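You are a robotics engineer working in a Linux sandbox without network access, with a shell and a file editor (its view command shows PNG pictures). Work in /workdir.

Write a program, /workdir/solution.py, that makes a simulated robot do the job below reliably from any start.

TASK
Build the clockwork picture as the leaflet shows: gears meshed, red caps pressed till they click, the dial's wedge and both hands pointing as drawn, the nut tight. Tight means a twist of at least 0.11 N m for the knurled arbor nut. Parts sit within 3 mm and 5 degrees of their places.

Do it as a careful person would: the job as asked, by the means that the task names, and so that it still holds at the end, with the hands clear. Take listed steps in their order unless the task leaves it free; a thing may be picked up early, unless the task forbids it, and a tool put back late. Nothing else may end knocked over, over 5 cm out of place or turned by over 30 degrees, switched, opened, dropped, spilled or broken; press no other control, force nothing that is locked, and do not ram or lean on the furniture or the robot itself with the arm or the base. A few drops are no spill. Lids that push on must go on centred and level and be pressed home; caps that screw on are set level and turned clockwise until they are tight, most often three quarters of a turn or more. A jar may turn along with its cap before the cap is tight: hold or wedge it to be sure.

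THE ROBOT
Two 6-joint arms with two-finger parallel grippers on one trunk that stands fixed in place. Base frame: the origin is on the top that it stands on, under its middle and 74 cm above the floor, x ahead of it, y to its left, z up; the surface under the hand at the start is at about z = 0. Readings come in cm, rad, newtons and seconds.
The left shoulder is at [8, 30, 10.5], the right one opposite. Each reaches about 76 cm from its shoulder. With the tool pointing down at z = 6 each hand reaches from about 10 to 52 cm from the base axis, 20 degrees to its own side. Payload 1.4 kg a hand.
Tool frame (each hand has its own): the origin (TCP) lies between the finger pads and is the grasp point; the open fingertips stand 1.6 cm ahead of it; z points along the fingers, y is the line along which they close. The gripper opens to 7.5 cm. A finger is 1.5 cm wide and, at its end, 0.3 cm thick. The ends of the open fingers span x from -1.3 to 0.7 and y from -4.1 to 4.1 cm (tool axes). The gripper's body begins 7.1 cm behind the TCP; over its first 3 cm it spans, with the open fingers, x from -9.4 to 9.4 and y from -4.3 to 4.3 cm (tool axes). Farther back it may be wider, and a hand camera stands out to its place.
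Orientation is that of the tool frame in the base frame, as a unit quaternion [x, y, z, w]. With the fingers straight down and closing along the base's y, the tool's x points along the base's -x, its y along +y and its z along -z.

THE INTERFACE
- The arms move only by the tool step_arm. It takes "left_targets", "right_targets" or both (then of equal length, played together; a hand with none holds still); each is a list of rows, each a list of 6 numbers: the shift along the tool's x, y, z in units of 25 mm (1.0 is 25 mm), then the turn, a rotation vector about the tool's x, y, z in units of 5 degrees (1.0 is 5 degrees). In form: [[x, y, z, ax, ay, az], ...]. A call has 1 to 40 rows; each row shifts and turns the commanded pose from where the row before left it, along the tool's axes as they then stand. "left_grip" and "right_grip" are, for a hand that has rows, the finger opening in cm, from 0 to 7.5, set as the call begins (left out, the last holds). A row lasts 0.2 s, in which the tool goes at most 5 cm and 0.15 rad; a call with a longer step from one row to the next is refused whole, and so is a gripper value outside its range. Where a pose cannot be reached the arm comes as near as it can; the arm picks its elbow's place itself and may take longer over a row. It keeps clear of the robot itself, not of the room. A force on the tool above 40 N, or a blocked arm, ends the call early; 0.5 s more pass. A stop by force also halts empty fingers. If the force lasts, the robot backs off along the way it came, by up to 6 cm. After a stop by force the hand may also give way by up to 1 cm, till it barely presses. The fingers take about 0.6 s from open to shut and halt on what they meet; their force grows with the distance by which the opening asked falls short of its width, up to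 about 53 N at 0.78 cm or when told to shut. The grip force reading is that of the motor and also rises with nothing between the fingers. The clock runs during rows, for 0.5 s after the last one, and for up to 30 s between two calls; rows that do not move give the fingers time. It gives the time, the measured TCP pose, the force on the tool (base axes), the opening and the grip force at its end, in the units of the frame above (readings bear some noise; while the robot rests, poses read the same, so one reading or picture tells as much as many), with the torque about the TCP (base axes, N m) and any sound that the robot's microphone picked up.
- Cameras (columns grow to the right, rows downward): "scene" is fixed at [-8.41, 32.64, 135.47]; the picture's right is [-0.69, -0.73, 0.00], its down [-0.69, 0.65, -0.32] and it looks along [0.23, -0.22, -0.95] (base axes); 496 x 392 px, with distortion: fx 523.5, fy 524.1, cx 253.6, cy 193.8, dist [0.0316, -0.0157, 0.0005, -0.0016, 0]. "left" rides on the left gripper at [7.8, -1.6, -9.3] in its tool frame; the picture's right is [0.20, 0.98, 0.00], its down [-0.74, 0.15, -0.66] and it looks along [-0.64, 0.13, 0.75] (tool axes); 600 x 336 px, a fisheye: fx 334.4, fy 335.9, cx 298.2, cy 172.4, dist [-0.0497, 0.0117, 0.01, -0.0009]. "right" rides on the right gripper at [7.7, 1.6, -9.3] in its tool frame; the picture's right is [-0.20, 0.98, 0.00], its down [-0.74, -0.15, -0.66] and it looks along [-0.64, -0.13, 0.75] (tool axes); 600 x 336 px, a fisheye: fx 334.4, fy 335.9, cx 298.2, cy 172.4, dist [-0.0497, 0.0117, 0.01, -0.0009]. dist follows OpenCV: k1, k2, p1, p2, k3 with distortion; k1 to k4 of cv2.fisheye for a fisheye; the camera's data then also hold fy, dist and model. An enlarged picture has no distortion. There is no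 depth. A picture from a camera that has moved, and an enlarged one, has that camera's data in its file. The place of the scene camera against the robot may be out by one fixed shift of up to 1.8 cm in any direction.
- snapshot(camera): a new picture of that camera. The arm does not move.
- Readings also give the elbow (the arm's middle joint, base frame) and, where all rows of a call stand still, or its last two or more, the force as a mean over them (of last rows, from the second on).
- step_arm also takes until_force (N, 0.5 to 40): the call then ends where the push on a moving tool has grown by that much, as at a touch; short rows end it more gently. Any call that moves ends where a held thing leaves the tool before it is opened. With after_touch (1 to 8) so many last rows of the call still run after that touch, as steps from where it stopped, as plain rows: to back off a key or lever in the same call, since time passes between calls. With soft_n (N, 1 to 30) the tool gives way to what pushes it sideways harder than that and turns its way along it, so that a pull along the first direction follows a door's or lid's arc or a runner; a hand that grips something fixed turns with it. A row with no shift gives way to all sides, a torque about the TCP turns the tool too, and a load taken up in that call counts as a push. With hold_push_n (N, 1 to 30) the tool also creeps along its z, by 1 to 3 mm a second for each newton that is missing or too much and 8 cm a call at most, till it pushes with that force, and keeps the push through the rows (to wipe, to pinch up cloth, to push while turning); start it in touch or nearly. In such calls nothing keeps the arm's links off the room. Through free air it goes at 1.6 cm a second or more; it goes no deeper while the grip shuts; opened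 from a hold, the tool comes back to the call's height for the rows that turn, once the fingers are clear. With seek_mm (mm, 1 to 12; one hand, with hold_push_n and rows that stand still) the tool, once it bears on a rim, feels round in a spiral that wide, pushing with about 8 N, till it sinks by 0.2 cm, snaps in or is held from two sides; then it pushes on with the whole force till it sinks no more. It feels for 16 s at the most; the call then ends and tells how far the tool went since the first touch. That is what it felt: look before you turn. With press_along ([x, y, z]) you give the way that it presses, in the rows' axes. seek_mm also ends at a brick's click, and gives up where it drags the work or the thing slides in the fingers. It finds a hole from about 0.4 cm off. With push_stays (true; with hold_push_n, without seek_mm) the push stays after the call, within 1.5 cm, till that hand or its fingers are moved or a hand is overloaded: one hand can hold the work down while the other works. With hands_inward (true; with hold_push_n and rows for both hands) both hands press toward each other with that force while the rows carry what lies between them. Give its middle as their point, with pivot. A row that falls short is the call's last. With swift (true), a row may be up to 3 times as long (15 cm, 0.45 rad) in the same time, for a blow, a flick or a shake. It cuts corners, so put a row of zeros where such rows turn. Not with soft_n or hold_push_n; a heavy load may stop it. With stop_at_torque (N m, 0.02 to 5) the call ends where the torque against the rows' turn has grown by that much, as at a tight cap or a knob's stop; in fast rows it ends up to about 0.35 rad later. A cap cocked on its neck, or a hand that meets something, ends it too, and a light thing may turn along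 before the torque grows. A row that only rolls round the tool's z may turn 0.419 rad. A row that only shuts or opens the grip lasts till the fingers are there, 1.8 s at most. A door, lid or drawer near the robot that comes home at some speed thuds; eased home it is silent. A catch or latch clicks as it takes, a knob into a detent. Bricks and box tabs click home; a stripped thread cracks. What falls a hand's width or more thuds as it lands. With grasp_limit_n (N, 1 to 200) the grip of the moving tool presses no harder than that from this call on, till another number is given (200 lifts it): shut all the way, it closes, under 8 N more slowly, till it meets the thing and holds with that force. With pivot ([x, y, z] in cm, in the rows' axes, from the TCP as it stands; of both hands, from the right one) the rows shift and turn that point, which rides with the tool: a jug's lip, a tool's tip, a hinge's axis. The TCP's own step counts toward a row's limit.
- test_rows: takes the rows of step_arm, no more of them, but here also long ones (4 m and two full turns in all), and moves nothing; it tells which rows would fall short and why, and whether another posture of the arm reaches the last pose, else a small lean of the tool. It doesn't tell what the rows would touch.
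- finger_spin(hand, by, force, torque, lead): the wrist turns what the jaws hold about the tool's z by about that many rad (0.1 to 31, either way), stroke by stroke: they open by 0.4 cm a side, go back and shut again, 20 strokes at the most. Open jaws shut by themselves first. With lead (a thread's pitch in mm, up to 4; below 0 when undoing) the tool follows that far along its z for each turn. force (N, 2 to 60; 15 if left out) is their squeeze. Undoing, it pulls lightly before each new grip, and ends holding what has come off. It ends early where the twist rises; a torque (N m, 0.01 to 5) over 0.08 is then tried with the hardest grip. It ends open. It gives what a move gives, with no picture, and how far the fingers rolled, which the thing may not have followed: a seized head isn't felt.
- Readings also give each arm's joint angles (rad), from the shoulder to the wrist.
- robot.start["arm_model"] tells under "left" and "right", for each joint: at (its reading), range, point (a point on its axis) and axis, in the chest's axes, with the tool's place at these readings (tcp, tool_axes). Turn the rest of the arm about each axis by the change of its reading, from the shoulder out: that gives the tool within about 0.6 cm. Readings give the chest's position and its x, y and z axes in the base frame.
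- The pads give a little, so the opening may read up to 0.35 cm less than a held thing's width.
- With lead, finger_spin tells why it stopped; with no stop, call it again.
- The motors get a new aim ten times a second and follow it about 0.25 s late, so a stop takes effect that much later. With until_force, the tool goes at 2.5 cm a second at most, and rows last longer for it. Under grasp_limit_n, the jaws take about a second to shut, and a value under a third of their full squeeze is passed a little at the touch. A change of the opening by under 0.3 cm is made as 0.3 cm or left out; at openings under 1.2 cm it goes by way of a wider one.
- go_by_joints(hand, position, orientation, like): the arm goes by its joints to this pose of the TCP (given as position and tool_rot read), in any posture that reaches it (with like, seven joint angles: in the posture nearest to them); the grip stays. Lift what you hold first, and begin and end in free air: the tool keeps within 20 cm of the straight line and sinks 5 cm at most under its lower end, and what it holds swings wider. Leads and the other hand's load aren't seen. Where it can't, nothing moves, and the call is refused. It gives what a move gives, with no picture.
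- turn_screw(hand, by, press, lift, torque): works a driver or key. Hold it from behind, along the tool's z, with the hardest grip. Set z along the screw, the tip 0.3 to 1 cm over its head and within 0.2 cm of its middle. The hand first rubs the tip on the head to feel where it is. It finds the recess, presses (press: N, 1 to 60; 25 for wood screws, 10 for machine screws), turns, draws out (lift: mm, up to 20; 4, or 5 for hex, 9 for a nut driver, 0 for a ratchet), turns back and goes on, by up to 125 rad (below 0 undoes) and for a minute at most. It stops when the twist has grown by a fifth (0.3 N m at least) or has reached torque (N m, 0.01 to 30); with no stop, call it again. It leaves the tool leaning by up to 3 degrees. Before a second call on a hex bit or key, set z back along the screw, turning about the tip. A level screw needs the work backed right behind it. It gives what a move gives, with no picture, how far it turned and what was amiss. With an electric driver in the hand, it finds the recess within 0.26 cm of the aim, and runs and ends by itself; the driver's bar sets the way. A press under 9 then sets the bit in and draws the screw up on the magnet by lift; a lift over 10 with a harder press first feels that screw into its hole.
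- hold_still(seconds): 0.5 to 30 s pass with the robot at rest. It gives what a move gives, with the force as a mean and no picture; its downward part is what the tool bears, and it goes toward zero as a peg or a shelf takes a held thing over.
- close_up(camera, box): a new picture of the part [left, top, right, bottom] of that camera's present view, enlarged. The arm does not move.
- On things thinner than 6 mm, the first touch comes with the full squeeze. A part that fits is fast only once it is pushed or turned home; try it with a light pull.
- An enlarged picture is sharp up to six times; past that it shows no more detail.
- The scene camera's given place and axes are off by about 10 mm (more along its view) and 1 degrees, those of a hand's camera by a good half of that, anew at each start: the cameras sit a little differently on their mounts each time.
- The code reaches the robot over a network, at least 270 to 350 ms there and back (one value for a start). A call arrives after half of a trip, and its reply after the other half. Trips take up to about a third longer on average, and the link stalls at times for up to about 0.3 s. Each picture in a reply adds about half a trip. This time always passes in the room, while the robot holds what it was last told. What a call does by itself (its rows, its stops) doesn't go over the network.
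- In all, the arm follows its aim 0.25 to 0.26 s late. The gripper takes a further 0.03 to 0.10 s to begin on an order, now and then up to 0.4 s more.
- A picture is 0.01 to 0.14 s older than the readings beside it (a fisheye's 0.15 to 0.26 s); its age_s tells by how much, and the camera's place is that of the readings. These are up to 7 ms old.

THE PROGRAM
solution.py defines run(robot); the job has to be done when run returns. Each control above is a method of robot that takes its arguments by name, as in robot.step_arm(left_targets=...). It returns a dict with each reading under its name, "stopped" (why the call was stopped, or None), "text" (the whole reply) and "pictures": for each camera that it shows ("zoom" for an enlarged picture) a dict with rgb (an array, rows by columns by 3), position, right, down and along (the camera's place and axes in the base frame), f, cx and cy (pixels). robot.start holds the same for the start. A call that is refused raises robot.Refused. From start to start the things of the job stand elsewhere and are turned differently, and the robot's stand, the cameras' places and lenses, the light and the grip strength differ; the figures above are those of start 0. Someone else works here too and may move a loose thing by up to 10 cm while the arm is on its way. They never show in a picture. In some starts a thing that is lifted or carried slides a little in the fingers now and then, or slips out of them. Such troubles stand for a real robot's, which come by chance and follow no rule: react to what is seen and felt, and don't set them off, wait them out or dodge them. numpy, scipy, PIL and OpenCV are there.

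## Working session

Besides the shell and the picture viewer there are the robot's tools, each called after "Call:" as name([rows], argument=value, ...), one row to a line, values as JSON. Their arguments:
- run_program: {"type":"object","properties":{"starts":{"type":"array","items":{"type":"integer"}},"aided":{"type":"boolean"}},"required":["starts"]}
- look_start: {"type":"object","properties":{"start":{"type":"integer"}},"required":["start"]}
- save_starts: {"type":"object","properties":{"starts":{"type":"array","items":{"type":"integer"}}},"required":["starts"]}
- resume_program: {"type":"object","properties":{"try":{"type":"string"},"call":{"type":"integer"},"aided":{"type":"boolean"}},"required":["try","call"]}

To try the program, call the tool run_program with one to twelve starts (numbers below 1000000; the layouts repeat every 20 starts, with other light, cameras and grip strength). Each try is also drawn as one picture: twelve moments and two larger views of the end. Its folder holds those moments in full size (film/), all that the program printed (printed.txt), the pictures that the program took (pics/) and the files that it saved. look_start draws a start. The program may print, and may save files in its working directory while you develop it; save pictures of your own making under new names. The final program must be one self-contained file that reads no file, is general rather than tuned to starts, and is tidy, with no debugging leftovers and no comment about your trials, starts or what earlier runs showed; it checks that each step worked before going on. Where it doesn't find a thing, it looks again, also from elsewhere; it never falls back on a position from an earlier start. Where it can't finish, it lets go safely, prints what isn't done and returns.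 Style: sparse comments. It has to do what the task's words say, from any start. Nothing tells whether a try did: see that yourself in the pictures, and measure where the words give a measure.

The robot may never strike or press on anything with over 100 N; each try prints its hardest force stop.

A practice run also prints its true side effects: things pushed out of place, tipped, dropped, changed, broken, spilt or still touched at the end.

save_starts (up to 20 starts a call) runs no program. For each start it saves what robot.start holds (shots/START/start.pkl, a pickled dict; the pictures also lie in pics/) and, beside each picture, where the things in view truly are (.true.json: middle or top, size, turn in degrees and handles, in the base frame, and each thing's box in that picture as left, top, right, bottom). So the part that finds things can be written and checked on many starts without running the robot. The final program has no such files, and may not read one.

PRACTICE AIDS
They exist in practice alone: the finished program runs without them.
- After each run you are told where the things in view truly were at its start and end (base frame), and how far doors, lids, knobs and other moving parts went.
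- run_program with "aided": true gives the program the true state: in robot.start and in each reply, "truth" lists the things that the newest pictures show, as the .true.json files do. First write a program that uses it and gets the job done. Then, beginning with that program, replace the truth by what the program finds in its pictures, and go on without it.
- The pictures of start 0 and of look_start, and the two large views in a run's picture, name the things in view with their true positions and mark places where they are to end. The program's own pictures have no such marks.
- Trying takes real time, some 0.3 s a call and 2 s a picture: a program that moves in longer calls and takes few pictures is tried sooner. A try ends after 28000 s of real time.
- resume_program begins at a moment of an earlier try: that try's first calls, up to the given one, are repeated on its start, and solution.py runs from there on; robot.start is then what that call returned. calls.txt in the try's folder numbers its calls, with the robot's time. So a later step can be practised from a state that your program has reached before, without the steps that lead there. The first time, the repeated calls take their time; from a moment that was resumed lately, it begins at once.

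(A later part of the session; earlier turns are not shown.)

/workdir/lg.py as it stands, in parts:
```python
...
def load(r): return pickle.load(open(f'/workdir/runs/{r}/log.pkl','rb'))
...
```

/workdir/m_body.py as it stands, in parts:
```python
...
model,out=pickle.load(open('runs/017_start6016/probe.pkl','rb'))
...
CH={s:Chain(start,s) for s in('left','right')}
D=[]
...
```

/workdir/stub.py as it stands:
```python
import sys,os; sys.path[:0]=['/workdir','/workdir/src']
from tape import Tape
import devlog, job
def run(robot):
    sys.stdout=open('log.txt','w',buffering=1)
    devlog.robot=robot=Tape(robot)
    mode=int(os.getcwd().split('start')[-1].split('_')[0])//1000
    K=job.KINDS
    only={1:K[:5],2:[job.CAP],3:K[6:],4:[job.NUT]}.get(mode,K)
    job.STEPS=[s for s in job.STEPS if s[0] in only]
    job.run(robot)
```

```bash
cd /workdir && cat src/parts.py src/search.py
```

```text
from fit import *

# Lengths are in cm. The slate's frame lies in its painted face, x toward the arbor's end, y toward 12 o'clock.
SLATE_TOP = 1.6
FACE = (25.8, 15.805)
AXLES = {"brass": (-8.996, -1.196), "silver": (-4.797, -4.141), "copper": (-1.325, -1.230),
         "black": (2.645, 0.214), "blue": (5.453, -2.313)}
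ARBOR = (9.196, 4.300)
PIN_TOP, ARBOR_TOP = 2.44, 3.6
MOSAICS = {
    (-12.150, 7.193): ".x.x.xx...xxxxx x.x.x.xxx..xxx. xx.xxxxxxxxxxxx xx.xxxx..xxxxxx .xxx.xxxxxxxxxx",
    (-3.381, -4.975): "xx.x.xxx ..xxx... xx.xxxx.",
    (5.387, -2.129): "..x.x.xxxx .xxxxxxxxx xxxx.xxx.. xxxxxxxxxx x.xx.xxxx. xx..xx.xxx ...xxxx.xx",
}
LIGHTER = unit(np.ones(3))
GREENER = unit(np.array([-1.0, 1.0, 0.0]))
TIP = 1.6


def slate_shape(detailed):
    shape = Shape()
    shape.outline(box(*FACE), 0, step=0.2, colour=GREENER, wall=False, trim=0.1)
    if not detailed:
        return shape.done()
    for (x, y), pattern in MOSAICS.items():
        for j, row in enumerate(pattern.split()):
            for i in (i for i, mark in enumerate(row) if mark == "x"):
                shape.outline(box(0.489, 0.503, (x + 0.6965 * i, y - 0.7126 * j)), 0, step=0.5, colour=LIGHTER,
                              wall=False)
    layers = [(box(0.8, 0.8, ARBOR), 2.5), (ring(0.25, 20) + ARBOR, ARBOR_TOP)]
    shape.corners(box(0.8, 0.8, ARBOR), 0.1, 2.5, step=0.2)
    for at in map(np.array, AXLES.values()):
        shape.circle(0.7, 0.075, at, step=0.2)
        shape.barrel(0.4, 0.2, 1.6, at)
        shape.barrel(0.25, 1.8, 2.3, at)
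        layers += [(ring(0.4, 20) + at, 1.6), (ring(0.25, 20) + at, 2.4)]
    shape.solid(layers, 13)
    return shape.done()


def finger_shape(opening):
    shape = Shape()
    for s in (-1, 1):
        y = s * opening / 2
        shape.line([0.55, y, TIP], [-0.57, y, TIP], 0.06)
        shape.line([-0.57, y, TIP], [-1.83, y - 0.035 * s, -0.4], 0.1)
        shape.line([0.60, y + 0.303 * s, 1.5], [0.53, y + 0.69 * s, -0.5], 0.08)
        shape.line([0.52, y + 0.752 * s, -0.9], [0.45, y + 1.62 * s, -2.9], 0.12)
    return shape.done()


def finger_hulls(side):
    """One finger, with its inner face in the plane y = 0, as two convex pieces."""
    levels = [(TIP, -0.57, 0.32), (-0.9, -2.2, 0.78), (-7.2, -7.0, 3.6)]
    slices = [[(x, y * side, z) for x in (back, 0.6) for y in (0, thick)] for z, back, thick in levels]
    return [hull(np.array(a + b)) for a, b in zip(slices, slices[1:])]


POSTS = [prism(box(0.8, 0.8, ARBOR), 0, 2.5), prism(ring(0.25, 8) + ARBOR, 2.5, ARBOR_TOP)]
POSTS += [prism(ring(0.25, 8) + at, 0, PIN_TOP) for at in AXLES.values()]
FINGERS = {side: finger_hulls(side) for side in (-1, 1)}
PALM = prism(box(11.0, 13.0, (-3.5, 0)), -25.0, -6.8)


class Kind:
    """A sort of part, with its origin in the middle of its underside.

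    The fingertips take it at height tip, where it is width wide; its looks repeat after a turn by period.
    """

    def __init__(self, name, shape, solids, colour, radius, height, width, tip, period):
        self.name, self.shape, self.solids, self.colour = name, shape.done(), solids, colour
        self.radius, self.height, self.width, self.tip, self.period = radius, height, width, tip, period
        self.large = width > 3 or height > 1.5
        self.pointed = period > np.pi


def gear(name, teeth, colour, spoked=False):
    flank = [(0.15 * teeth + r, w) for r, w in ((-0.353, 0.251), (-0.132, 0.234), (0.038, 0.192), (0.256, 0.068))]
    tooth = np.array([(np.sqrt(r * r - w * w), s * w) for s in (-1, 1) for r, w in flank[::-s]])
    poly = np.vstack([tooth @ rot_z(2 * np.pi * k / teeth)[:2, :2].T for k in range(teeth)])
    radius, rim = flank[-1][0], 0.15 * teeth - 0.79
    shape = Shape()
    shape.outline(poly, 0.6, step=0.15)
    shape.outline(poly, 0, face=-1, step=0.3)
    shape.circle(0.9, 1.6, step=0.08)
    shape.circle(0.425, 1.6, hole=True, step=0.08)
    shape.barrel(0.9, 0.6, 1.6)
    if spoked:
        shape.circle(rim, 0.6, hole=True, step=0.2)
    shape.solid([(poly, 0.6)] + [(ring(rim, 40), 0)] * spoked + [(ring(0.9, 40), 1.6)], radius)
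    solids = [prism(ring(radius + 0.1, 12), 0, 0.6), prism(ring(0.95, 8), 0.6, 1.6)]
    return Kind(name + " gear", shape, solids, colour, radius, 1.6, 1.8, 0.78, 2 * np.pi / teeth)


def cap():
    shape = Shape()
    shape.lathe([(0, 0), (0.797, 0), (0.797, 1.1), (0.5, 1.318), (0, 1.395)])
    shape.circle(0.28, 0, face=-1, hole=True, step=0.06)
    return Kind("cap", shape, [prism(ring(0.85, 8), 0, 1.35)], "red", 0.8, 1.4, 1.6, 0.25, 0)


def dial():
    shape = Shape()
    shape.circle(2.88, 0.915, step=0.15)
    shape.circle(2.9, 0, face=-1, step=0.2)
    shape.barrel(2.9, 0, 0.9)
    shape.outline(box(0.87, 0.87)[::-1], 0.915, trim=0.05)
    for k in range(1, 12):
        mark = box(0.13, 0.4, (0, 2.5)) if k % 3 else box(0.25, 0.65, (0, 2.376))
        shape.outline(mark @ rot_z(k * np.pi / 6)[:2, :2].T, 0.915, step=0.14, colour=-LIGHTER, wall=False)
    wedge = np.array([[0, 1.78], [0.433, 2.69], [-0.433, 2.69]])
    shape.outline(wedge, 0.915, step=0.05, colour=-LIGHTER, wall=False, trim=0.05)
    shape.solid([(ring(2.9, 60), 0.9)], 2.9)
    return Kind("dial", shape, [prism(ring(3.0, 12), 0, 0.9)], "pale", 2.9, 0.9, 5.8, 0.2, 2 * np.pi)


def hand(name, colour, flank):
    blade = np.array([(s * x, y) for s in (1, -1) for x, y in flank[::s]])
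    shape = Shape()
    shape.circle(0.88, 0.91, step=0.08)
    shape.circle(0.9, 0, face=-1, step=0.08)
    shape.barrel(0.9, 0, 0.88)
    shape.outline(box(0.878, 0.878)[::-1], 0.91, step=0.07, trim=0.04)
    shape.outline(blade, 0.213, step=0.08)
    shape.outline(blade, 0.01, face=-1, step=0.1)
    shape.solid([(blade, 0.21), (ring(0.93, 60), 0.86)], 2.8)
    solids = [prism(ring(0.95, 8), 0, 0.9), prism(blade, 0, 0.22)]
    return Kind(name, shape, solids, colour, flank[-1][1], 0.9, 1.8, 0.25, 2 * np.pi)


def nut():
    poly = ring(1.25, 12, np.pi / 12)
    shape = Shape()
    shape.outline(poly, 1.2, step=0.1)
    shape.outline(poly, 0.3, face=-1, step=0.1)
    shape.corners(poly, 0.3, 1.2, step=0.25)
    shape.circle(0.28, 1.2, hole=True, step=0.06)
    shape.solid([(poly, 1.2)], 1.25)
    return Kind("nut", shape, [prism(poly, 0, 1.2)], "yellow", 1.25, 1.2, 2.41, 0.32, np.pi / 6)


SLATE, SLATE_BORDER = slate_shape(True), slate_shape(False)
GEARS = {"brass": gear("brass", 22, "yellow", True), "silver": gear("silver", 12, "pale"),
         "copper": gear("copper", 18, "copper", True), "black": gear("black", 10, "dark"),
         "blue": gear("blue", 15, "blue")}
CAP, DIAL, NUT = cap(), dial(), nut()
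HOUR = hand("hour hand", "dark", [(0.244, 0.88), (0.516, 1.5), (0.01, 2.3)])
MINUTE = hand("minute hand", "blue", [(0.208, 0.88), (0.266, 1.8), (0.01, 2.755)])
KINDS = [*GEARS.values(), CAP, DIAL, HOUR, MINUTE, NUT]
STEPS = [(GEARS[name], np.array([*at, 0.075])) for name, at in AXLES.items()]
STEPS += [(CAP, np.array([*at, 1.7])) for at in AXLES.values()]
STEPS += [(kind, np.array([*ARBOR, 0.9 * k])) for k, kind in enumerate((DIAL, HOUR, MINUTE, NUT))]
from arm import *

CELL = 0.125


def ramp(x, low, high):
    return np.clip((x - low) / (high - low), 0, 1)


def disc(radius):
    n = int(radius / CELL)
    return (np.hypot(*np.mgrid[-n:n + 1, -n:n + 1]) <= radius / CELL).astype(np.float32)


class Overview:
    """A wide picture laid flat on the table, with maps of the colours that mark the parts."""

    def __init__(self, arm, height=1.2):
        self.view, self.eye, self.hidden = arm.picture(WIDE), arm.eye, screen(arm.solids())
        middle, steps = self.eye[:2, 3] + 14 * unit(self.eye[:2, 2]), np.arange(-30, 30, CELL)
        self.grid = np.stack(np.broadcast_arrays(middle[0] + steps[None], middle[1] + steps[:, None], height), -1)
        P = apply(inv(self.eye), self.grid)
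        uv = self.view.project(P)
        covered = self.hidden(P[2::4, 2::4].reshape(-1, 3)).reshape(len(steps) // 4, -1)
        covered = cv2.resize(cv2.dilate(covered.astype(np.uint8), np.ones((3, 3), np.uint8)), P.shape[1::-1]) > 0
        self.seen = self.view.inside(uv) & (P[..., 2] > 5) & ~covered
        self.near = self.seen & arm.sees(P) & (norm(P, axis=-1) < 40)
        rgb = self.view.sample(uv) + 4
        sample = rgb[self.seen][::11]
        warmth = np.log(sample[:, 0] / sample[:, 2])
        grey = sample[:, 1] > 0.6 * np.median(sample[:, 1])
        grey &= warmth >= min(-0.1, np.quantile(warmth[grey], 0.9))
        grey &= warmth <= np.quantile(warmth[grey], 0.3)
        arm.white = np.median(sample[grey] / sample[grey][:, 1:2], axis=0) ** 0.8
        r, g, b = np.moveaxis(rgb / arm.white, -1, 0)
        small = cv2.resize(np.clip(rgb.max(-1), 0, 255).astype(np.uint8), None, fx=0.25, fy=0.25)
        level = rgb.max(-1) / (cv2.resize(cv2.medianBlur(small, 17), P.shape[1::-1]) + 1.0)
        redness, yellowness = (r - g) / (r + g), (g - b) / (g + b)
        cue = {"red": ramp(redness, 0.25, 0.4) * ramp(-yellowness, -0.3, -0.18),
               "copper": ramp(redness, 0.13, 0.22) * ramp(yellowness, 0.08, 0.18),
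               "yellow": ramp(yellowness, 0.27, 0.42) * ramp(-redness, -0.27, -0.2),
               "blue": ramp((b - r) / (b + r), 0.05, 0.2) * ramp((b - g) / (b + g), 0.0, 0.05),
               "green": ramp(-redness, 0.06, 0.14) * ramp(yellowness, -0.06, -0.02)}
        plain = 1 - np.max(list(cue.values()), axis=0)
        cue["dark"] = ramp(-level, -0.68, -0.5) * plain
        gx, gy = (cv2.Sobel(rgb, cv2.CV_32F, a, 1 - a, scale=0.125) for a in (1, 0))
        tensor = np.dstack([(gx * gx).sum(2), (gy * gy).sum(2), (gx * gy).sum(2)])
        tensor /= tensor[..., :1] + tensor[..., 1:2] + (3 + 0.06 * rgb.mean(2, keepdims=True)) ** 2
        self.edgy = tensor[..., 0] + tensor[..., 1] > 0.35
        xx, yy, xy = np.moveaxis(cv2.GaussianBlur(tensor * self.seen[..., None], (0, 0), 0.6 / CELL), -1, 0)
        busy = (xx + yy) / 2 - np.hypot((xx - yy) / 2, xy)
        cue["busy"] = ramp(busy, 0.015, 0.05)
        cue["pale"] = cue["busy"] * ramp(level, 0.55, 0.7) * plain * ramp(-yellowness, -0.16, -0.08)
        self.cue = {name: (m * self.seen).astype(np.float32) for name, m in cue.items()}

    def spots(self, kind, colour, least):
        """Places that stand out from their surroundings as this kind of part would, the best first."""
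        radius = kind.radius if kind.large else kind.width / 2
        inner, near, outer = disc(radius), disc(1.15 * radius + 0.5), disc(1.4 * radius + 1.3)
        outer -= np.pad(near, (len(outer) - len(near)) // 2)
        inner = np.pad(inner, (len(outer) - len(inner)) // 2)
        score = cv2.filter2D(self.cue[colour], -1, inner / inner.sum() - 1.5 * outer / outer.sum())
        peaks = np.argwhere((score > least) & (score >= cv2.dilate(score, np.ones((13, 13), np.uint8))) & self.near)
        out = []
        for i, j in sorted(peaks, key=lambda ij: -score[tuple(ij)]):
            if all(norm(self.grid[i, j] - p) > 2 * radius for p in out):
                out.append(self.grid[i, j])
        return out

    def floor(self):
        """For each square centimetre in view: how far the surface round it is plain, or -1 if it is cloth."""
        cloth = cv2.blur(self.cue["yellow"] + self.cue["blue"], (9, 9)) > 0.4
        room = cv2.distanceTransform((self.seen & ~self.edgy & ~cloth).astype(np.uint8), cv2.DIST_L2, 3) * CELL
        whole = cv2.distanceTransform(self.seen.astype(np.uint8), cv2.DIST_L2, 3) * CELL > 2
        room, take = np.where(cloth, -1, room)[::4, ::4], (self.near & whole)[::4, ::4]
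        return dict(zip(map(tuple, self.grid[::4, ::4][take, :2].round().astype(int).tolist()), room[take]))

    def slate(self):
        """The best fit of the slate, in the camera frame."""
        vote = cv2.resize(1.7 * self.cue["green"] - 0.7 * self.seen.astype(np.float32), None, fx=0.25, fy=0.25,
                          interpolation=cv2.INTER_AREA)
        guesses = []
        for yaw in np.arange(0, np.pi, 6 * DEG):
            stencil = np.zeros((71, 71), np.float32)
            corners = box(*FACE) @ rot_z(yaw)[:2, :2].T / (4 * CELL) + 35
            cv2.fillPoly(stencil, [np.round(corners * 16).astype(np.int32)], 1, shift=4)
            score = cv2.filter2D(vote, -1, stencil / stencil.sum(), borderType=cv2.BORDER_CONSTANT)
            i, j = np.unravel_index(score.argmax(), score.shape)
            guesses.append((score[i, j], frame(rot_z(yaw), [*self.grid[4 * i + 2, 4 * j + 2, :2], SLATE_TOP])))
        best = Fit(np.eye(4))
        for score, guess in sorted(guesses, key=lambda g: -g[0])[:8]:
            if score > 0.08 and best.score < 0.6:
                T = inv(self.eye) @ guess
                prior = T, np.diag([1, 1, 1, 300, 300, 300])
                T = fit([self.view], SLATE_BORDER, T, (40, 30, 16, 8, 4), self.hidden, prior).T
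                for turn in (0, np.pi):
                    found = fit([self.view], SLATE, T @ frame(rot_z(turn)), (4, 3, 2), self.hidden, limit=900)
                    best = max(best, found, key=lambda f: f.score)
        return best


def has_colour(arm, view, kind, T):
    """Whether a small part, fitted at the pose T of the camera frame, shows the colour of its kind."""
    if kind.large:
        return True
    rim = apply(T, [0, 0, kind.height / 2]) + ring(0.38 * kind.width, 24) @ np.eye(2, 3)
    r, g, b = np.median(view.sample(view.project(rim)) + 4, axis=0) / arm.white
    dark = max(r, g, b) < 0.75 * np.quantile(((view.fine[::4, ::4] + 4) / arm.white).max(-1), 0.9)
    return {"red": r > 1.55 * g, "yellow": g > 1.5 * b, "blue": b > 1.25 * r,
            "dark": dark and max(r, g, b) < 1.9 * min(r, g, b)}[kind.colour]


def postures(kind):
    """The ways that a part may lie, as groups of rotations, the likeliest group first."""
    def leaning(tilt, n):
        return [rot([*axis, 0]) for axis in ring(tilt * DEG, n)]

    if kind is CAP:
        return [[np.eye(3), DOWN] + leaning(22, 6) + leaning(90, 36) + leaning(150, 12)]
    step = 15 * DEG if kind.period > np.pi and kind is not DIAL else min(0.26 / kind.radius, kind.period / 3)
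    yaws = [rot_z(a) for a in np.arange(0, kind.period, step)]
    tilts = [leaning(9, 6), leaning(17, 10)] if kind.large else [leaning(17, 6), leaning(32, 10)]
    return [[tilt @ yaw for tilt in group for yaw in yaws] for group in [[np.eye(3)]] + tilts]


def refine(view, kind, seeds, hidden, keep, prior=None):
    pixel = view.f / seeds[0].T[2, 3]
    reaches = np.maximum(pixel * np.array([0.16, 0.1, 0.06, 0.04, 0.04 if kind is CAP else 0.025]), [4, 3, 3, 2, 2])
    seeds = sorted(seeds, key=lambda f: -f.score)[:keep]
    return max((fit([view], kind.shape, seed.T, reaches, hidden, prior) for seed in seeds), key=lambda f: f.score)


def locate(view, kind, eye, middle, radius, hidden, sure=0.62):
    """The best fit, in the camera frame, of a part that lies anyhow near the given point."""
    P = apply(inv(eye), middle)
    edges, best = view.edge_map(P[2]), Fit(frame(p=P))
    depths = (-0.9, 0, 0.9) if kind.large and kind is not DIAL else (0,)
    for group in postures(kind):
        seeds = [edges.search(kind.shape, frame(R, P + d * unit(P) - R[:, 2] * kind.height / 2), radius, hidden)
                 for R in eye[:3, :3].T @ np.array(group) for d in depths]
        found = refine(view, kind, seeds, hidden, 12 if kind is CAP else 4)
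        if abs((eye @ found.T)[2, 3] - middle[2]) < 3:
            best = max(best, found, key=lambda f: f.score)
        if best.score > sure:
            break
    return best


def track(view, kind, T, radius, hidden, prior=None):
    """The best fit of a part that lies nearly at the pose T of the camera frame."""
    edges = view.edge_map(T[2, 3])
    seeds = [edges.search(kind.shape, shifted(T, d * unit(T[:3, 3])), radius, hidden) for d in (-0.3, 0, 0.3)]
    return max(refine(view, kind, seeds, hidden, 1, prior), refine(view, kind, [Fit(T)], hidden, 1, prior),
               key=lambda f: f.score)
```

```bash
cd /workdir && cat m_body.py && cat solution.py && cat sm.py && cat tape.py
```

```text
import sys,re,pickle; sys.path[:0]=['/workdir','/workdir/src']
from job import *
np.set_printoptions(linewidth=200,suppress=True,precision=2)
model,out=pickle.load(open('runs/017_start6016/probe.pkl','rb'))
start=pickle.load(open('shots/16/start.pkl','rb')); start['arm_model']=model
CH={s:Chain(start,s) for s in('left','right')}
D=[]
for side,roll,lean,z,az,P,text in out:
    m=re.search(r'row ([\d, ]+) \(row (\d+): ([^;]*);',text)
    if not m: D.append((side,roll,lean,z,az,P,len(P),'none')); continue
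    D.append((side,roll,lean,z,az,P,int(m[2])-1,m[3]))
if __name__=='__main__':
    import collections
    print(collections.Counter((d[7][:30],d[6]<3) for d in D))
    for zs in((1.8,2.4,3),(4.5,6.5),(9,11)):
        print('z',zs)
        for lo,hi in((-40,-25),(-25,-12),(-12,-0.01),(-0.01,0.01),(0.01,12),(12,25)):
            L=sorted([(round(d[1]/DEG*(1 if d[0]=='left' else -1)),round(float(norm((d[5][min(d[6],len(d[5])-1),:3,3]-CH[d[0]].base)[:2])),1),'' if 'body' in d[7] else 'j') for d in D if d[3] in zs and lo<=d[2]/DEG<hi and d[6]>=3])
            print(' lean',lo,hi,' '.join(f'{a}:{b}{c}' for a,b,c in L[::1+len(L)//24]))
import sys,re,pickle,time; sys.path[:0]=['/workdir','/workdir/src']
from job import *
def run(robot):
    sys.stdout=open('log.txt','w',buffering=1)
    rng=np.random.default_rng(1); out=[]
    for side,n in (('left',450),('right',250)):
        arm=Arm(robot,side); way=1 if side=='left' else -1
        arm.move(arm.chain.pose(26,0,9))
        t=time.time()
        for k in range(n):
            roll=rng.uniform(-118,118)*DEG; lean=rng.uniform(-40,25)*DEG*(rng.random()<0.75); z=rng.choice([1.8,2.4,3,4.5,6.5,9,11]); az=way*rng.uniform(-50,60)*DEG
            rs=np.r_[27,24,22,20.5,19,18,np.arange(17,5.9,-0.4)]
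            poses=[]
            for r in rs:
                T=arm.chain.pose(r,az,z,roll); poses.append(T@frame(rot([0,lean,0])))
            P=np.array([arm.reading,arm.chain.pose(27,az,7,roll/2),arm.chain.pose(27,az,z,roll)]+poses)
            st=np.linalg.inv(P[:-1])@P[1:]
            rows=np.c_[st[:,:3,3]/2.5,rotvec(st[:,:3,:3])/(5*DEG)].tolist()
            try: r=robot.test_rows(**{side+'_targets':rows})
            except robot.Refused as e: print('refused',e); continue
            out.append((side,roll,lean,z,az,P[1:],r['text']))
            if k%50==0: print(k,time.time()-t,r['text'][:300]); pickle.dump((robot.start['arm_model'],out),open('probe.pkl','wb'))
        arm.move(arm.chain.pose(24,way*0.3,13))
    pickle.dump((robot.start['arm_model'],out),open('probe.pkl','wb'))
import sys,glob,re
for d in sorted(glob.glob(f'runs/{sys.argv[1]}*')):
    try: L=open(d+'/log.txt').read().split('\n')
    except: continue
    out=[];pe=0
    for l in L:
        n=l.split(' ')[0]
        if '=====' in l: out.append(f'|{l.split("===== ")[1][:3]}@{n}')
        elif 'SETBACK' in l: out.append(f'[{n} '+l.split('SETBACK ')[1].replace('the ','')[:60]+']')
        elif 'FAILED' in l: out.append('FAILED')
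        elif 'halfway' in l and (not out or out[-1]!='h'): out.append('h')
        elif 'PECK' in l:
            k=int(re.search(r' (\d+) \[',l).group(1))
            if k>=2:
                if out[-1].startswith('p'): out.pop()
                out.append(f'p{k+1}')
        elif 'leant' in l or "robot's body" in l: out.append(f'<{n} LEANT>')
        elif 'hardest' in l or 'force on the tool went' in l: out.append(f'<{n} FORCE>')
    print(d[5:],' '.join(out))
    p=open(d+'/printed.txt').read().strip()
    if p: print('   ',p[-500:])
import pickle,time,sys,cv2,numpy as np
def pack(r):
    r=dict(r)
    if 'pictures' in r: r['pictures']={k:{**p,'rgb':cv2.imencode('.png',p['rgb'],[cv2.IMWRITE_PNG_COMPRESSION,1])[1]} for k,p in r['pictures'].items()}
    return r
def unpack(r):
    r=dict(r)
    if 'pictures' in r: r['pictures']={k:{**p,'rgb':cv2.imdecode(p['rgb'],cv2.IMREAD_COLOR)} for k,p in r['pictures'].items()}
    return r
class Tape:
    def __init__(s,robot):
        s.robot=robot; s.start=robot.start; s.Refused=robot.Refused; s.f=open('tape.pkl','wb'); s.n=0; s.last=robot.start; s.truth=robot.start.get('truth')
        pickle.dump(('start',{},pack(s.start)),s.f)
    def __getattr__(s,name):
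        def call(**kw):
            try: r=getattr(s.robot,name)(**kw)
            except s.Refused as e:
                pickle.dump((name,kw,{'refused':str(e)}),s.f); s.n+=1; raise
            s.n+=1; s.last=r; s.truth=r.get('truth',s.truth); pickle.dump((name,kw,pack(r)),s.f); s.f.flush(); return r
        return call
def read(run):
    import glob
    out=[]
    with open(glob.glob(f'/workdir/runs/{run}*/tape.pkl')[0] if '_' not in run else f'/workdir/runs/{run}/tape.pkl','rb') as f:
        while True:
            try: out.append(pickle.load(f))
            except (EOFError,pickle.UnpicklingError): return out
class Done(BaseException): pass
class Replay:
    class Refused(Exception): pass
    def __init__(s,run,stop=10**9):
        s.calls=read(run); s.start=unpack(s.calls[0][2]); s.n=0; s.stop=stop; s.truth=s.start.get('truth'); s.last=s.start
    def __getattr__(s,name):
        def call(**kw):
            s.n+=1
            if s.n>=len(s.calls) or s.n>s.stop: raise Done('end')
            if s.calls[s.n][0]!=name: raise Done(f'diverged at {s.n}: {name} vs {s.calls[s.n][0]}')
            r=s.calls[s.n][2]
            if 'refused' in r: raise s.Refused(r['refused'])
            s.last=r; s.truth=r.get('truth',s.truth); return unpack(r)
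        return call
```

```bash
cd /workdir && cp stub.py solution.py && cat > m_body2.py <<'EOF'
from m_body import *
from scipy.optimize import minimize, differential_evolution
import collections
# samples in mirrored (left) form
X=[];Y=[];G=[]
M=np.diag([1,-1,1,1.])
for g,(side,roll,lean,z,az,P,k,why) in enumerate(D):
    if k<3: continue
    ch=CH[side]
    for i in range(max(2,k-8),min(k+1,len(P))):
        if i==k and 'body' not in why: continue
        T=P[i].copy(); T[:3,3]-=ch.base
        if side=='right': T=M@T@M
        X.append(T);Y.append(i==k);G.append(g)
X=np.array(X);Y=np.array(Y);G=np.array(G)
print(len(X),Y.sum(),collections.Counter(d[7][:60] for d in D))
print(CH['left'].points,CH['left'].axes)
print(out[0][-1][:600])
pickle.dump((X,Y,G),open('body.pkl','wb'))
EOF
python m_body2.py; python m_body.py
```

```text
5853 649 Counter({"the arm would meet the robot's body": 649, 'joint 6 at its end (1 is at the shoulder)': 38, 'joint 4 at its end (1 is at the shoulder)': 11, 'joint 4, 6 at its end (1 is at the shoulder)': 2})
[[ 6.02 30.01  6.41]
 [ 8.02 30.   10.5 ]
 [19.11 29.95 34.46]
 [44.18 29.85 37.2 ]
 [48.16 29.84 29.81]
 [44.22 29.83 26.27]] [[ 0.    0.   -1.  ]
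 [ 0.    1.    0.  ]
 [ 0.    1.    0.  ]
 [ 0.    1.    0.  ]
 [ 1.   -0.    0.  ]
 [-0.    0.01  1.  ]]
left hand would fall short: row 31, 32, 33, 34, 35, 36 (row 31: the arm would meet the robot's body; short by 0.4 cm and 0.0 rad; no clear posture reaches the last pose from here)
Counter({("the arm would meet the robot's", False): 649, ('joint 6 at its end (1 is at th', True): 20, ('joint 6 at its end (1 is at th', False): 18, ('joint 4 at its end (1 is at th', False): 8, ('joint 4 at its end (1 is at th', True): 3, ('joint 4, 6 at its end (1 is at', False): 2})
z (1.8, 2.4, 3)
 lean -40 -25 -99:12.6 -92:12.6 -88:12.2 -65:12.6 -51:12.6 -34:14.6 -24:18.0 -16:19.0 -5:19.0 5:18.0 8:20.5 19:15.8 24:20.5 40:13.0 52:13.0 60:12.6 68:13.0 73:13.0 98:12.2j
 lean -25 -12 -116:22.0j -98:13.8 -93:12.6 -85:12.6 -72:13.0 -48:11.4 -27:18.0 -2:18.0 10:16.6 23:13.8 27:13.0 35:12.6 38:14.2 51:12.2 72:13.0 87:12.6 111:24.0j 114:18.0j
 lean -12 -0.01 -115:14.2 -112:13.8 -109:13.4 -73:11.8 -47:12.2 -44:13.0 -40:13.4 -28:15.8 -23:16.6 0:18.0 13:13.4 15:13.8 19:13.4 57:13.0 72:12.6 79:12.6 81:13.8 87:13.0 97:12.6 113:13.8
 lean -0.01 0.01 -117:14.2 -114:14.2 -96:12.6 -78:12.2 -72:12.2 -58:11.4 -55:13.4 -46:11.4 -31:14.6 -13:16.2 -3:15.8 11:13.8 18:12.2 23:11.4 32:8.2 48:9.8 50:10.2 62:13.4 69:12.2 76:13.8 82:12.6 99:12.6 110:13.4
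 lean 0.01 12 -117:14.6 -110:13.4 -75:13.0 -58:11.0 -43:11.8 -29:15.0 -19:15.0 9:12.6 15:11.4 30:7.8 54:9.0 59:10.6 62:10.6 75:12.2 80:12.2 105:13.4 110:15.0
 lean 12 25 -107:14.2 -103:13.4 -99:11.8 -79:11.4 -78:14.2 -66:9.8 -63:9.4 -59:9.4 -33:12.6 -19:13.4 1:11.4 9:11.4 25:8.2 45:11.0 65:10.2 71:12.6 84:13.4 96:12.2 103:14.6 113:14.6
z (4.5, 6.5)
 lean -40 -25 -105:24.0j -93:16.2j -83:12.6 -77:13.0 -71:13.4 -54:13.8 -41:12.2 -11:20.5 -10:20.5 0:20.5 5:20.5 24:14.2 37:12.2 42:11.8 46:12.2 69:13.4 82:12.6 90:12.2
 lean -25 -12 -117:22.0j -91:12.2 -73:13.0 -66:12.6 -50:12.2 -38:11.8 0:18.0 13:15.8 26:11.4 49:12.2 58:12.6 66:12.2 91:12.2 110:17.0j
 lean -12 -0.01 -117:13.4 -114:13.4 -100:12.2 -77:12.6 -42:10.2 -30:15.4 -6:16.2 11:11.4 41:12.6 59:12.2 74:12.2 111:13.4 116:13.4
 lean -0.01 0.01 -117:14.6 -104:12.6 -96:12.6 -84:12.2 -68:11.8 -59:11.8 -54:11.4 -39:12.2 -27:14.6 -23:13.4 -3:13.8 10:13.4 20:10.2 25:11.8 29:9.4 49:9.8 86:12.2 98:12.6 109:12.6
 lean 0.01 12 -115:13.8 -108:13.4 -89:12.2 -62:11.4 -43:11.4 -16:11.4 -3:11.8 10:11.4 14:9.0 18:10.6 23:8.6 27:8.2 30:7.4 97:12.2 107:12.6 111:13.8
 lean 12 25 -107:12.6 -98:12.2 -82:11.8 -51:10.6 -43:11.0 -27:10.2 -15:9.8 1:9.4 28:10.6 46:12.6 52:9.0 81:11.4 102:12.6
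z (9, 11)
 lean -40 -25 -105:17.0j -91:13.0j -72:12.2 -55:10.6j -38:10.2 -29:15.4 -14:18.0 -10:19.0 24:7.4 39:9.8 46:11.4 55:11.8 66:11.8 68:11.0j 77:11.8 83:11.8j 99:14.2j
 lean -25 -12 -107:11.8 -97:11.0 -87:11.4 -57:10.2 -45:9.4 -17:15.4 -7:15.8 3:15.0 9:12.6 23:7.8 31:7.8 50:10.2 75:11.4 84:11.8 98:11.4 110:11.4
 lean -12 -0.01 -102:11.4 -92:11.4 -66:10.2 -31:11.8 -22:9.4 -3:11.0 5:8.6 10:7.8 14:6.2 17:7.0 44:9.0 56:10.2 58:10.2 81:11.4 86:11.4 93:11.4 94:10.6
 lean -0.01 0.01 -116:11.4 -109:11.0 -81:10.2 -51:9.4 -40:9.0 -33:8.6 -13:11.0 -10:11.0 2:9.0 14:7.4 15:7.0 34:8.2 68:10.6 82:10.6 91:11.0 96:11.8 116:11.0
 lean 0.01 12 -111:12.2 -80:9.8 -60:10.2 -44:9.4 -42:9.0 -34:8.6 -25:7.8 -7:10.6 12:6.2 40:8.6 53:9.8 68:10.6 72:11.0 82:11.0 90:11.4 102:10.6
 lean 12 25 -113:13.0 -102:10.6 -101:10.6 -83:10.6 -77:9.8 -37:8.6 -16:8.2 -11:8.2 9:6.2 46:9.4 59:10.2 61:10.2 72:10.6 84:9.8 100:11.4 112:12.6
```

```bash
cd /workdir && cat > m_body3.py <<'EOF'
import pickle,numpy as np
from scipy.optimize import minimize
np.set_printoptions(linewidth=200,suppress=True,precision=2)
X,Y,G=pickle.load(open('body.pkl','rb'))
def clear(p,X):
    H=p[0]; S=p[1:].reshape(-1,4)
    P=np.einsum('nij,kj->nki',X[:,:3,:3],S[:,:3])+X[:,None,:3,3]
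    d=np.hypot(np.hypot(P[...,0],P[...,1]),np.maximum(0,P[...,2]-H))-S[:,3]
    return d
def loss(p):
    d=clear(p,X); c=-np.log(np.exp(-d*3).sum(1))/3
    s=np.where(Y,c,-c)/0.3
    return (np.logaddexp(0,s)*np.where(Y,2.5,1)).mean()
best=None
rng=np.random.default_rng(0)
for K,init in ((3,[8, 7.8,-1.6,-9.3,7, -4,5,-8,8, -4,-5,-8,8]),(4,[8, 7.8,-1.6,-9.3,7, 5,-1.6,-12,7,-4,5,-8,8, -4,-5,-8,8])):
  for t in range(2):
    r=minimize(loss,np.array(init,float)+rng.normal(0,0.7,len(init))*t,method='L-BFGS-B')
    c=clear(r.x,X).min(1)
    print(K,round(r.fun,4),r.x[0],r.x[1:].reshape(-1,4).round(1).tolist(),'fail clearance q',np.quantile(c[Y],[.05,.5,.9,.97,.99,1]),'ok',np.quantile(c[~Y],[0,.01,.05]))
EOF
time python m_body3.py
```

```text
3 0.4815 9.181627063881024 [[9.6, -1.7, -8.6, 7.2], [-1.5, 3.8, -4.6, 9.5], [-1.8, -1.9, -4.3, 11.3]] fail clearance q [-1.14 -0.28  0.93  1.86  2.79  4.58] ok [-1.4  -0.72 -0.25]
3 0.4815 9.181730081348206 [[9.6, -1.7, -8.6, 7.2], [-1.5, 3.8, -4.6, 9.5], [-1.8, -1.9, -4.3, 11.3]] fail clearance q [-1.14 -0.28  0.93  1.86  2.79  4.58] ok [-1.4  -0.72 -0.25]
4 0.4318 8.642864535635905 [[9.4, -2.1, -5.4, 6.0], [9.8, -1.6, -10.3, 7.3], [-1.5, 3.8, -4.2, 9.6], [-1.9, -1.9, -4.1, 11.3]] fail clearance q [-1.16 -0.25  0.72  1.71  2.69  3.79] ok [-1.48 -0.7  -0.2 ]
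4 0.4318 8.641734743019589 [[9.4, -2.1, -5.4, 6.0], [9.8, -1.6, -10.3, 7.3], [-1.5, 3.8, -4.2, 9.6], [-1.9, -1.9, -4.1, 11.3]] fail clearance q [-1.16 -0.26  0.72  1.71  2.69  3.79] ok [-1.48 -0.7  -0.2 ]
real	0m13.580s
user	0m24.707s
sys	0m0.947s
```

```bash
cd /workdir && cat > m_body4.py <<'EOF'
from m_body import *
X,Y,G=pickle.load(open('body.pkl','rb'))
p=np.r_[8.64,np.ravel([[9.4, -2.1, -5.4, 6.0], [9.8, -1.6, -10.3, 7.3], [-1.5, 3.8, -4.2, 9.6], [-1.9, -1.9, -4.1, 11.3]])]
def clear(p,X):
    H=p[0]; S=p[1:].reshape(-1,4)
    P=np.einsum('nij,kj->nki',X[:,:3,:3],S[:,:3])+X[:,None,:3,3]
    return np.hypot(np.hypot(P[...,0],P[...,1]),np.maximum(0,P[...,2]-H))-S[:,3]
d=clear(p,X[Y]); c=d.min(1); g=G[Y]
for i in np.argsort(-c)[:40]:
    side,roll,lean,z,az,P,k,why=D[g[i]]; w=1 if side=='left' else -1
    print(side[0],'roll',round(w*roll/DEG),'lean',round(lean/DEG),'z',z,'az',round(w*az/DEG),'r',round(norm(X[Y][i,:2,3]),1),'c',d[i])
for s in('left','right'):
    m=np.array([D[k][0]==s for k in g]); print(s,[ (a,round(float(c[m&(abs(np.array([D[k][4]*(1 if s=='left' else -1) for k in g])/DEG-a)<10)].mean()),2)) for a in range(-40,60,20)])
EOF
python m_body4.py
```

```text
l roll 24 lean -34 z 1.8 az -45 r 20.5 c [7.14 3.8  8.56 9.41]
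l roll 30 lean 25 z 6.5 az 49 r 11.4 c [4.93 7.2  3.53 4.03]
r roll 41 lean -29 z 1.8 az -37 r 15.8 c [6.52 4.79 3.37 5.58]
l roll 31 lean -31 z 1.8 az -17 r 17.0 c [5.42 3.02 4.94 6.32]
l roll 110 lean 25 z 3.0 az 41 r 17.0 c [15.97 14.56  2.84  6.71]
r roll 41 lean -20 z 1.8 az 57 r 14.6 c [5.69 4.02 2.81 4.87]
r roll 46 lean 12 z 4.5 az 55 r 12.6 c [5.59 6.08 2.72 4.58]
l roll 64 lean 18 z 1.8 az 55 r 13.8 c [8.59 7.91 2.66 5.64]
l roll 25 lean 7 z 6.5 az 54 r 11.4 c [2.4  4.19 2.89 3.18]
r roll 38 lean -23 z 2.4 az 56 r 14.2 c [4.9  3.27 2.37 4.25]
l roll 29 lean 10 z 4.5 az 51 r 11.4 c [2.33 3.47 2.7  3.29]
l roll -78 lean 23 z 1.8 az -47 r 14.2 c [6.44 6.74 9.08 2.26]
r roll 28 lean 15 z 4.5 az 42 r 10.6 c [2.09 3.67 2.39 2.77]
r roll -111 lean 0 z 1.8 az -41 r 15.8 c [13.62 13.24  9.39  2.07]
r roll 41 lean -6 z 4.5 az 55 r 12.6 c [4.3  3.82 1.93 3.68]
r roll 46 lean 0 z 4.5 az 54 r 12.6 c [5.27 5.08 1.92 3.99]
r roll 28 lean 0 z 6.5 az 47 r 11.0 c [1.94 3.28 1.9  2.43]
l roll -55 lean 0 z 2.4 az -47 r 13.4 c [3.08 3.17 7.8  1.89]
r roll -105 lean 11 z 1.8 az -23 r 15.4 c [11.66 11.1   9.13  1.72]
r roll 81 lean 0 z 2.4 az 60 r 14.6 c [11.92 10.78  1.71  5.57]
l roll -68 lean 0 z 1.8 az -50 r 13.8 c [5.5  5.3  8.29 1.69]
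r roll 62 lean 0 z 2.4 az 51 r 13.4 c [8.22 7.11 1.61 4.7 ]
r roll 93 lean 0 z 2.4 az 57 r 15.0 c [13.92 12.83  1.6   5.61]
l roll 2 lean 0 z 11.0 az -49 r 9.0 c [2.13 5.53 3.27 1.56]
l roll 35 lean -16 z 3.0 az 50 r 12.6 c [3.37 1.93 1.49 2.98]
l roll 57 lean -2 z 3.0 az 53 r 13.0 c [7.16 6.2  1.43 4.24]
r roll -78 lean 22 z 2.4 az -42 r 13.4 c [5.88 6.37 8.24 1.43]
r roll 59 lean 13 z 11.0 az -32 r 10.2 c [ 8.79 10.69  1.39  3.28]
r roll -87 lean -39 z 3.0 az 53 r 14.6 c [ 9.97 11.3   8.8   1.39]
l roll 45 lean 14 z 3.0 az 39 r 11.0 c [4.06 4.28 1.37 3.04]
l roll 43 lean 11 z 2.4 az 38 r 11.0 c [3.66 3.49 1.33 2.92]
l roll 24 lean -37 z 1.8 az -5 r 17.0 c [4.18 1.32 4.9  5.7 ]
l roll 25 lean 0 z 4.5 az 59 r 11.8 c [1.31 1.76 2.62 3.03]
l roll -15 lean 24 z 6.5 az -27 r 9.8 c [1.26 4.88 4.48 1.59]
r roll 61 lean 15 z 11.0 az 0 r 10.2 c [ 9.13 10.98  1.25  3.25]
r roll 3 lean 0 z 11.0 az 35 r 8.6 c [2.22 5.59 2.88 1.24]
l roll 110 lean 3 z 2.4 az 43 r 15.0 c [15.48 14.38  1.21  4.95]
r roll 67 lean 18 z 11.0 az -12 r 10.6 c [10.05 11.73  1.2   3.51]
l roll -100 lean 16 z 2.4 az -27 r 14.6 c [9.93 9.62 8.59 1.2 ]
r roll -4 lean 22 z 6.5 az 37 r 9.8 c [1.19 4.67 3.94 1.85]
left [(-40, -0.01), (-20, -0.18), (0, -0.36), (20, -0.34), (40, -0.19)]
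right [(-40, 0.15), (-20, -0.15), (0, -0.33), (20, -0.31), (40, -0.11)]
```

```bash
cd /workdir && cat > m_body5.py <<'EOF'
import pickle,numpy as np
from scipy.optimize import minimize
np.set_printoptions(linewidth=200,suppress=True,precision=2)
X,Y,G=pickle.load(open('body.pkl','rb'))
def clear(p,X):
    H,b,H2,dr,x0=p[:5]; S=p[5:].reshape(-1,4)
    P=np.einsum('nij,kj->nki',X[:,:3,:3],S[:,:3])+X[:,None,:3,3]
    d=np.hypot(np.hypot(P[...,0],P[...,1]),np.maximum(0,P[...,2]-H))
    e=np.hypot(np.hypot(P[...,0]-x0,np.maximum(0,abs(P[...,1])-b)),np.maximum(0,P[...,2]-H2))+dr
    return np.c_[d-S[:,3],e-S[:,3]]
def loss(p):
    d=clear(p,X); c=-np.log(np.exp(-d*4).sum(1))/4
    s=np.where(Y,c,-c)/0.3
    return (np.logaddexp(0,s)*np.where(Y,2.5,1)).mean()
rng=np.random.default_rng(0)
base=[[9.4, -2.1, -5.4, 6.0], [9.8, -1.6, -10.3, 7.3], [-1.5, 3.8, -4.2, 9.6], [-1.9, -1.9, -4.1, 11.3]]
for S in (base,base[1:],base+[[9,1,-9,6]],[[9.4, -2.1, -5.4, 6.0], [9.8, -1.6, -10.3, 7.3], [-3, 6, -7, 7], [-3, -6, -7, 7],[0,0,0,6]]):
  for t in range(2):
    init=np.r_[8.6,4,4,0,0,np.ravel(S)]
    r=minimize(loss,init+rng.normal(0,0.7,len(init))*t,method='L-BFGS-B',options=dict(maxiter=120))
    c=clear(r.x,X).min(1)
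    print(round(r.fun,4),r.x[:5],r.x[5:].reshape(-1,4).round(1).tolist(),'fail q',np.quantile(c[Y],[.05,.5,.9,.97,.99,1]),'ok',np.quantile(c[~Y],[0,.01,.05]),flush=True)
EOF
time python m_body5.py
```

```text
0.3588 [9.05 8.87 6.16 5.58 1.85] [[9.5, -2.2, -5.7, 5.9], [9.6, -1.6, -10.7, 7.3], [-1.7, 3.4, -4.2, 9.8], [-2.1, -1.7, -4.2, 11.4]] fail q [-1.11 -0.21  0.43  0.96  1.42  2.48] ok [-1.52 -0.68 -0.18]
0.3588 [9.05 8.87 6.06 5.51 1.77] [[9.4, -2.2, -5.7, 5.9], [9.6, -1.6, -10.7, 7.3], [-1.7, 3.4, -4.2, 9.8], [-2.1, -1.7, -4.2, 11.4]] fail q [-1.12 -0.21  0.43  0.96  1.45  2.37] ok [-1.51 -0.68 -0.18]
0.4081 [9.7  7.68 1.98 2.76 1.35] [[9.6, -1.8, -8.8, 7.0], [-1.8, 3.3, -4.6, 9.9], [-2.0, -1.6, -4.7, 11.4]] fail q [-1.09 -0.24  0.7   1.28  1.8   2.97] ok [-1.39 -0.69 -0.23]
0.4081 [9.7  7.67 1.98 2.76 1.35] [[9.6, -1.8, -8.8, 7.0], [-1.8, 3.3, -4.6, 9.9], [-2.0, -1.6, -4.7, 11.4]] fail q [-1.09 -0.24  0.7   1.28  1.8   2.97] ok [-1.39 -0.69 -0.23]
0.3511 [9.04 9.17 7.62 6.32 2.4 ] [[9.4, -2.2, -5.8, 6.0], [10.7, -1.8, -10.5, 6.6], [-1.7, 3.5, -4.2, 9.7], [-2.2, -1.7, -4.2, 11.4], [7.6, -0.5, -10.2, 6.8]] fail q [-1.1  -0.21  0.45  0.94  1.32  2.54] ok [-1.25 -0.64 -0.17]
0.3511 [9.04 9.17 7.61 6.32 2.4 ] [[9.4, -2.2, -5.8, 6.0], [10.7, -1.8, -10.5, 6.6], [-1.7, 3.5, -4.2, 9.7], [-2.2, -1.7, -4.2, 11.4], [7.6, -0.5, -10.2, 6.8]] fail q [-1.1  -0.21  0.46  0.94  1.32  2.53] ok [-1.25 -0.64 -0.17]
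0.3401 [9.24 9.57 8.54 6.66 2.4 ] [[9.4, -2.1, -6.0, 6.0], [9.8, -1.6, -10.6, 7.2], [-1.5, 3.9, -4.4, 9.3], [-2.5, -1.9, -5.6, 11.4], [0.4, -2.3, -0.8, 8.1]] fail q [-1.02 -0.22  0.37  0.85  1.33  3.54] ok [-1.38 -0.59 -0.15]
0.3237 [9.28 8.36 4.61 4.63 1.68] [[9.3, -2.2, -5.3, 5.6], [9.7, -1.7, -10.4, 7.3], [-1.9, 3.9, -5.7, 9.5], [-2.1, -1.8, -4.2, 11.2], [-0.4, 4.1, 0.2, 7.4]] fail q [-1.01 -0.23  0.36  0.78  1.15  2.19] ok [-1.22 -0.56 -0.12]
real	1m51.873s
user	2m53.164s
sys	0m10.375s
```

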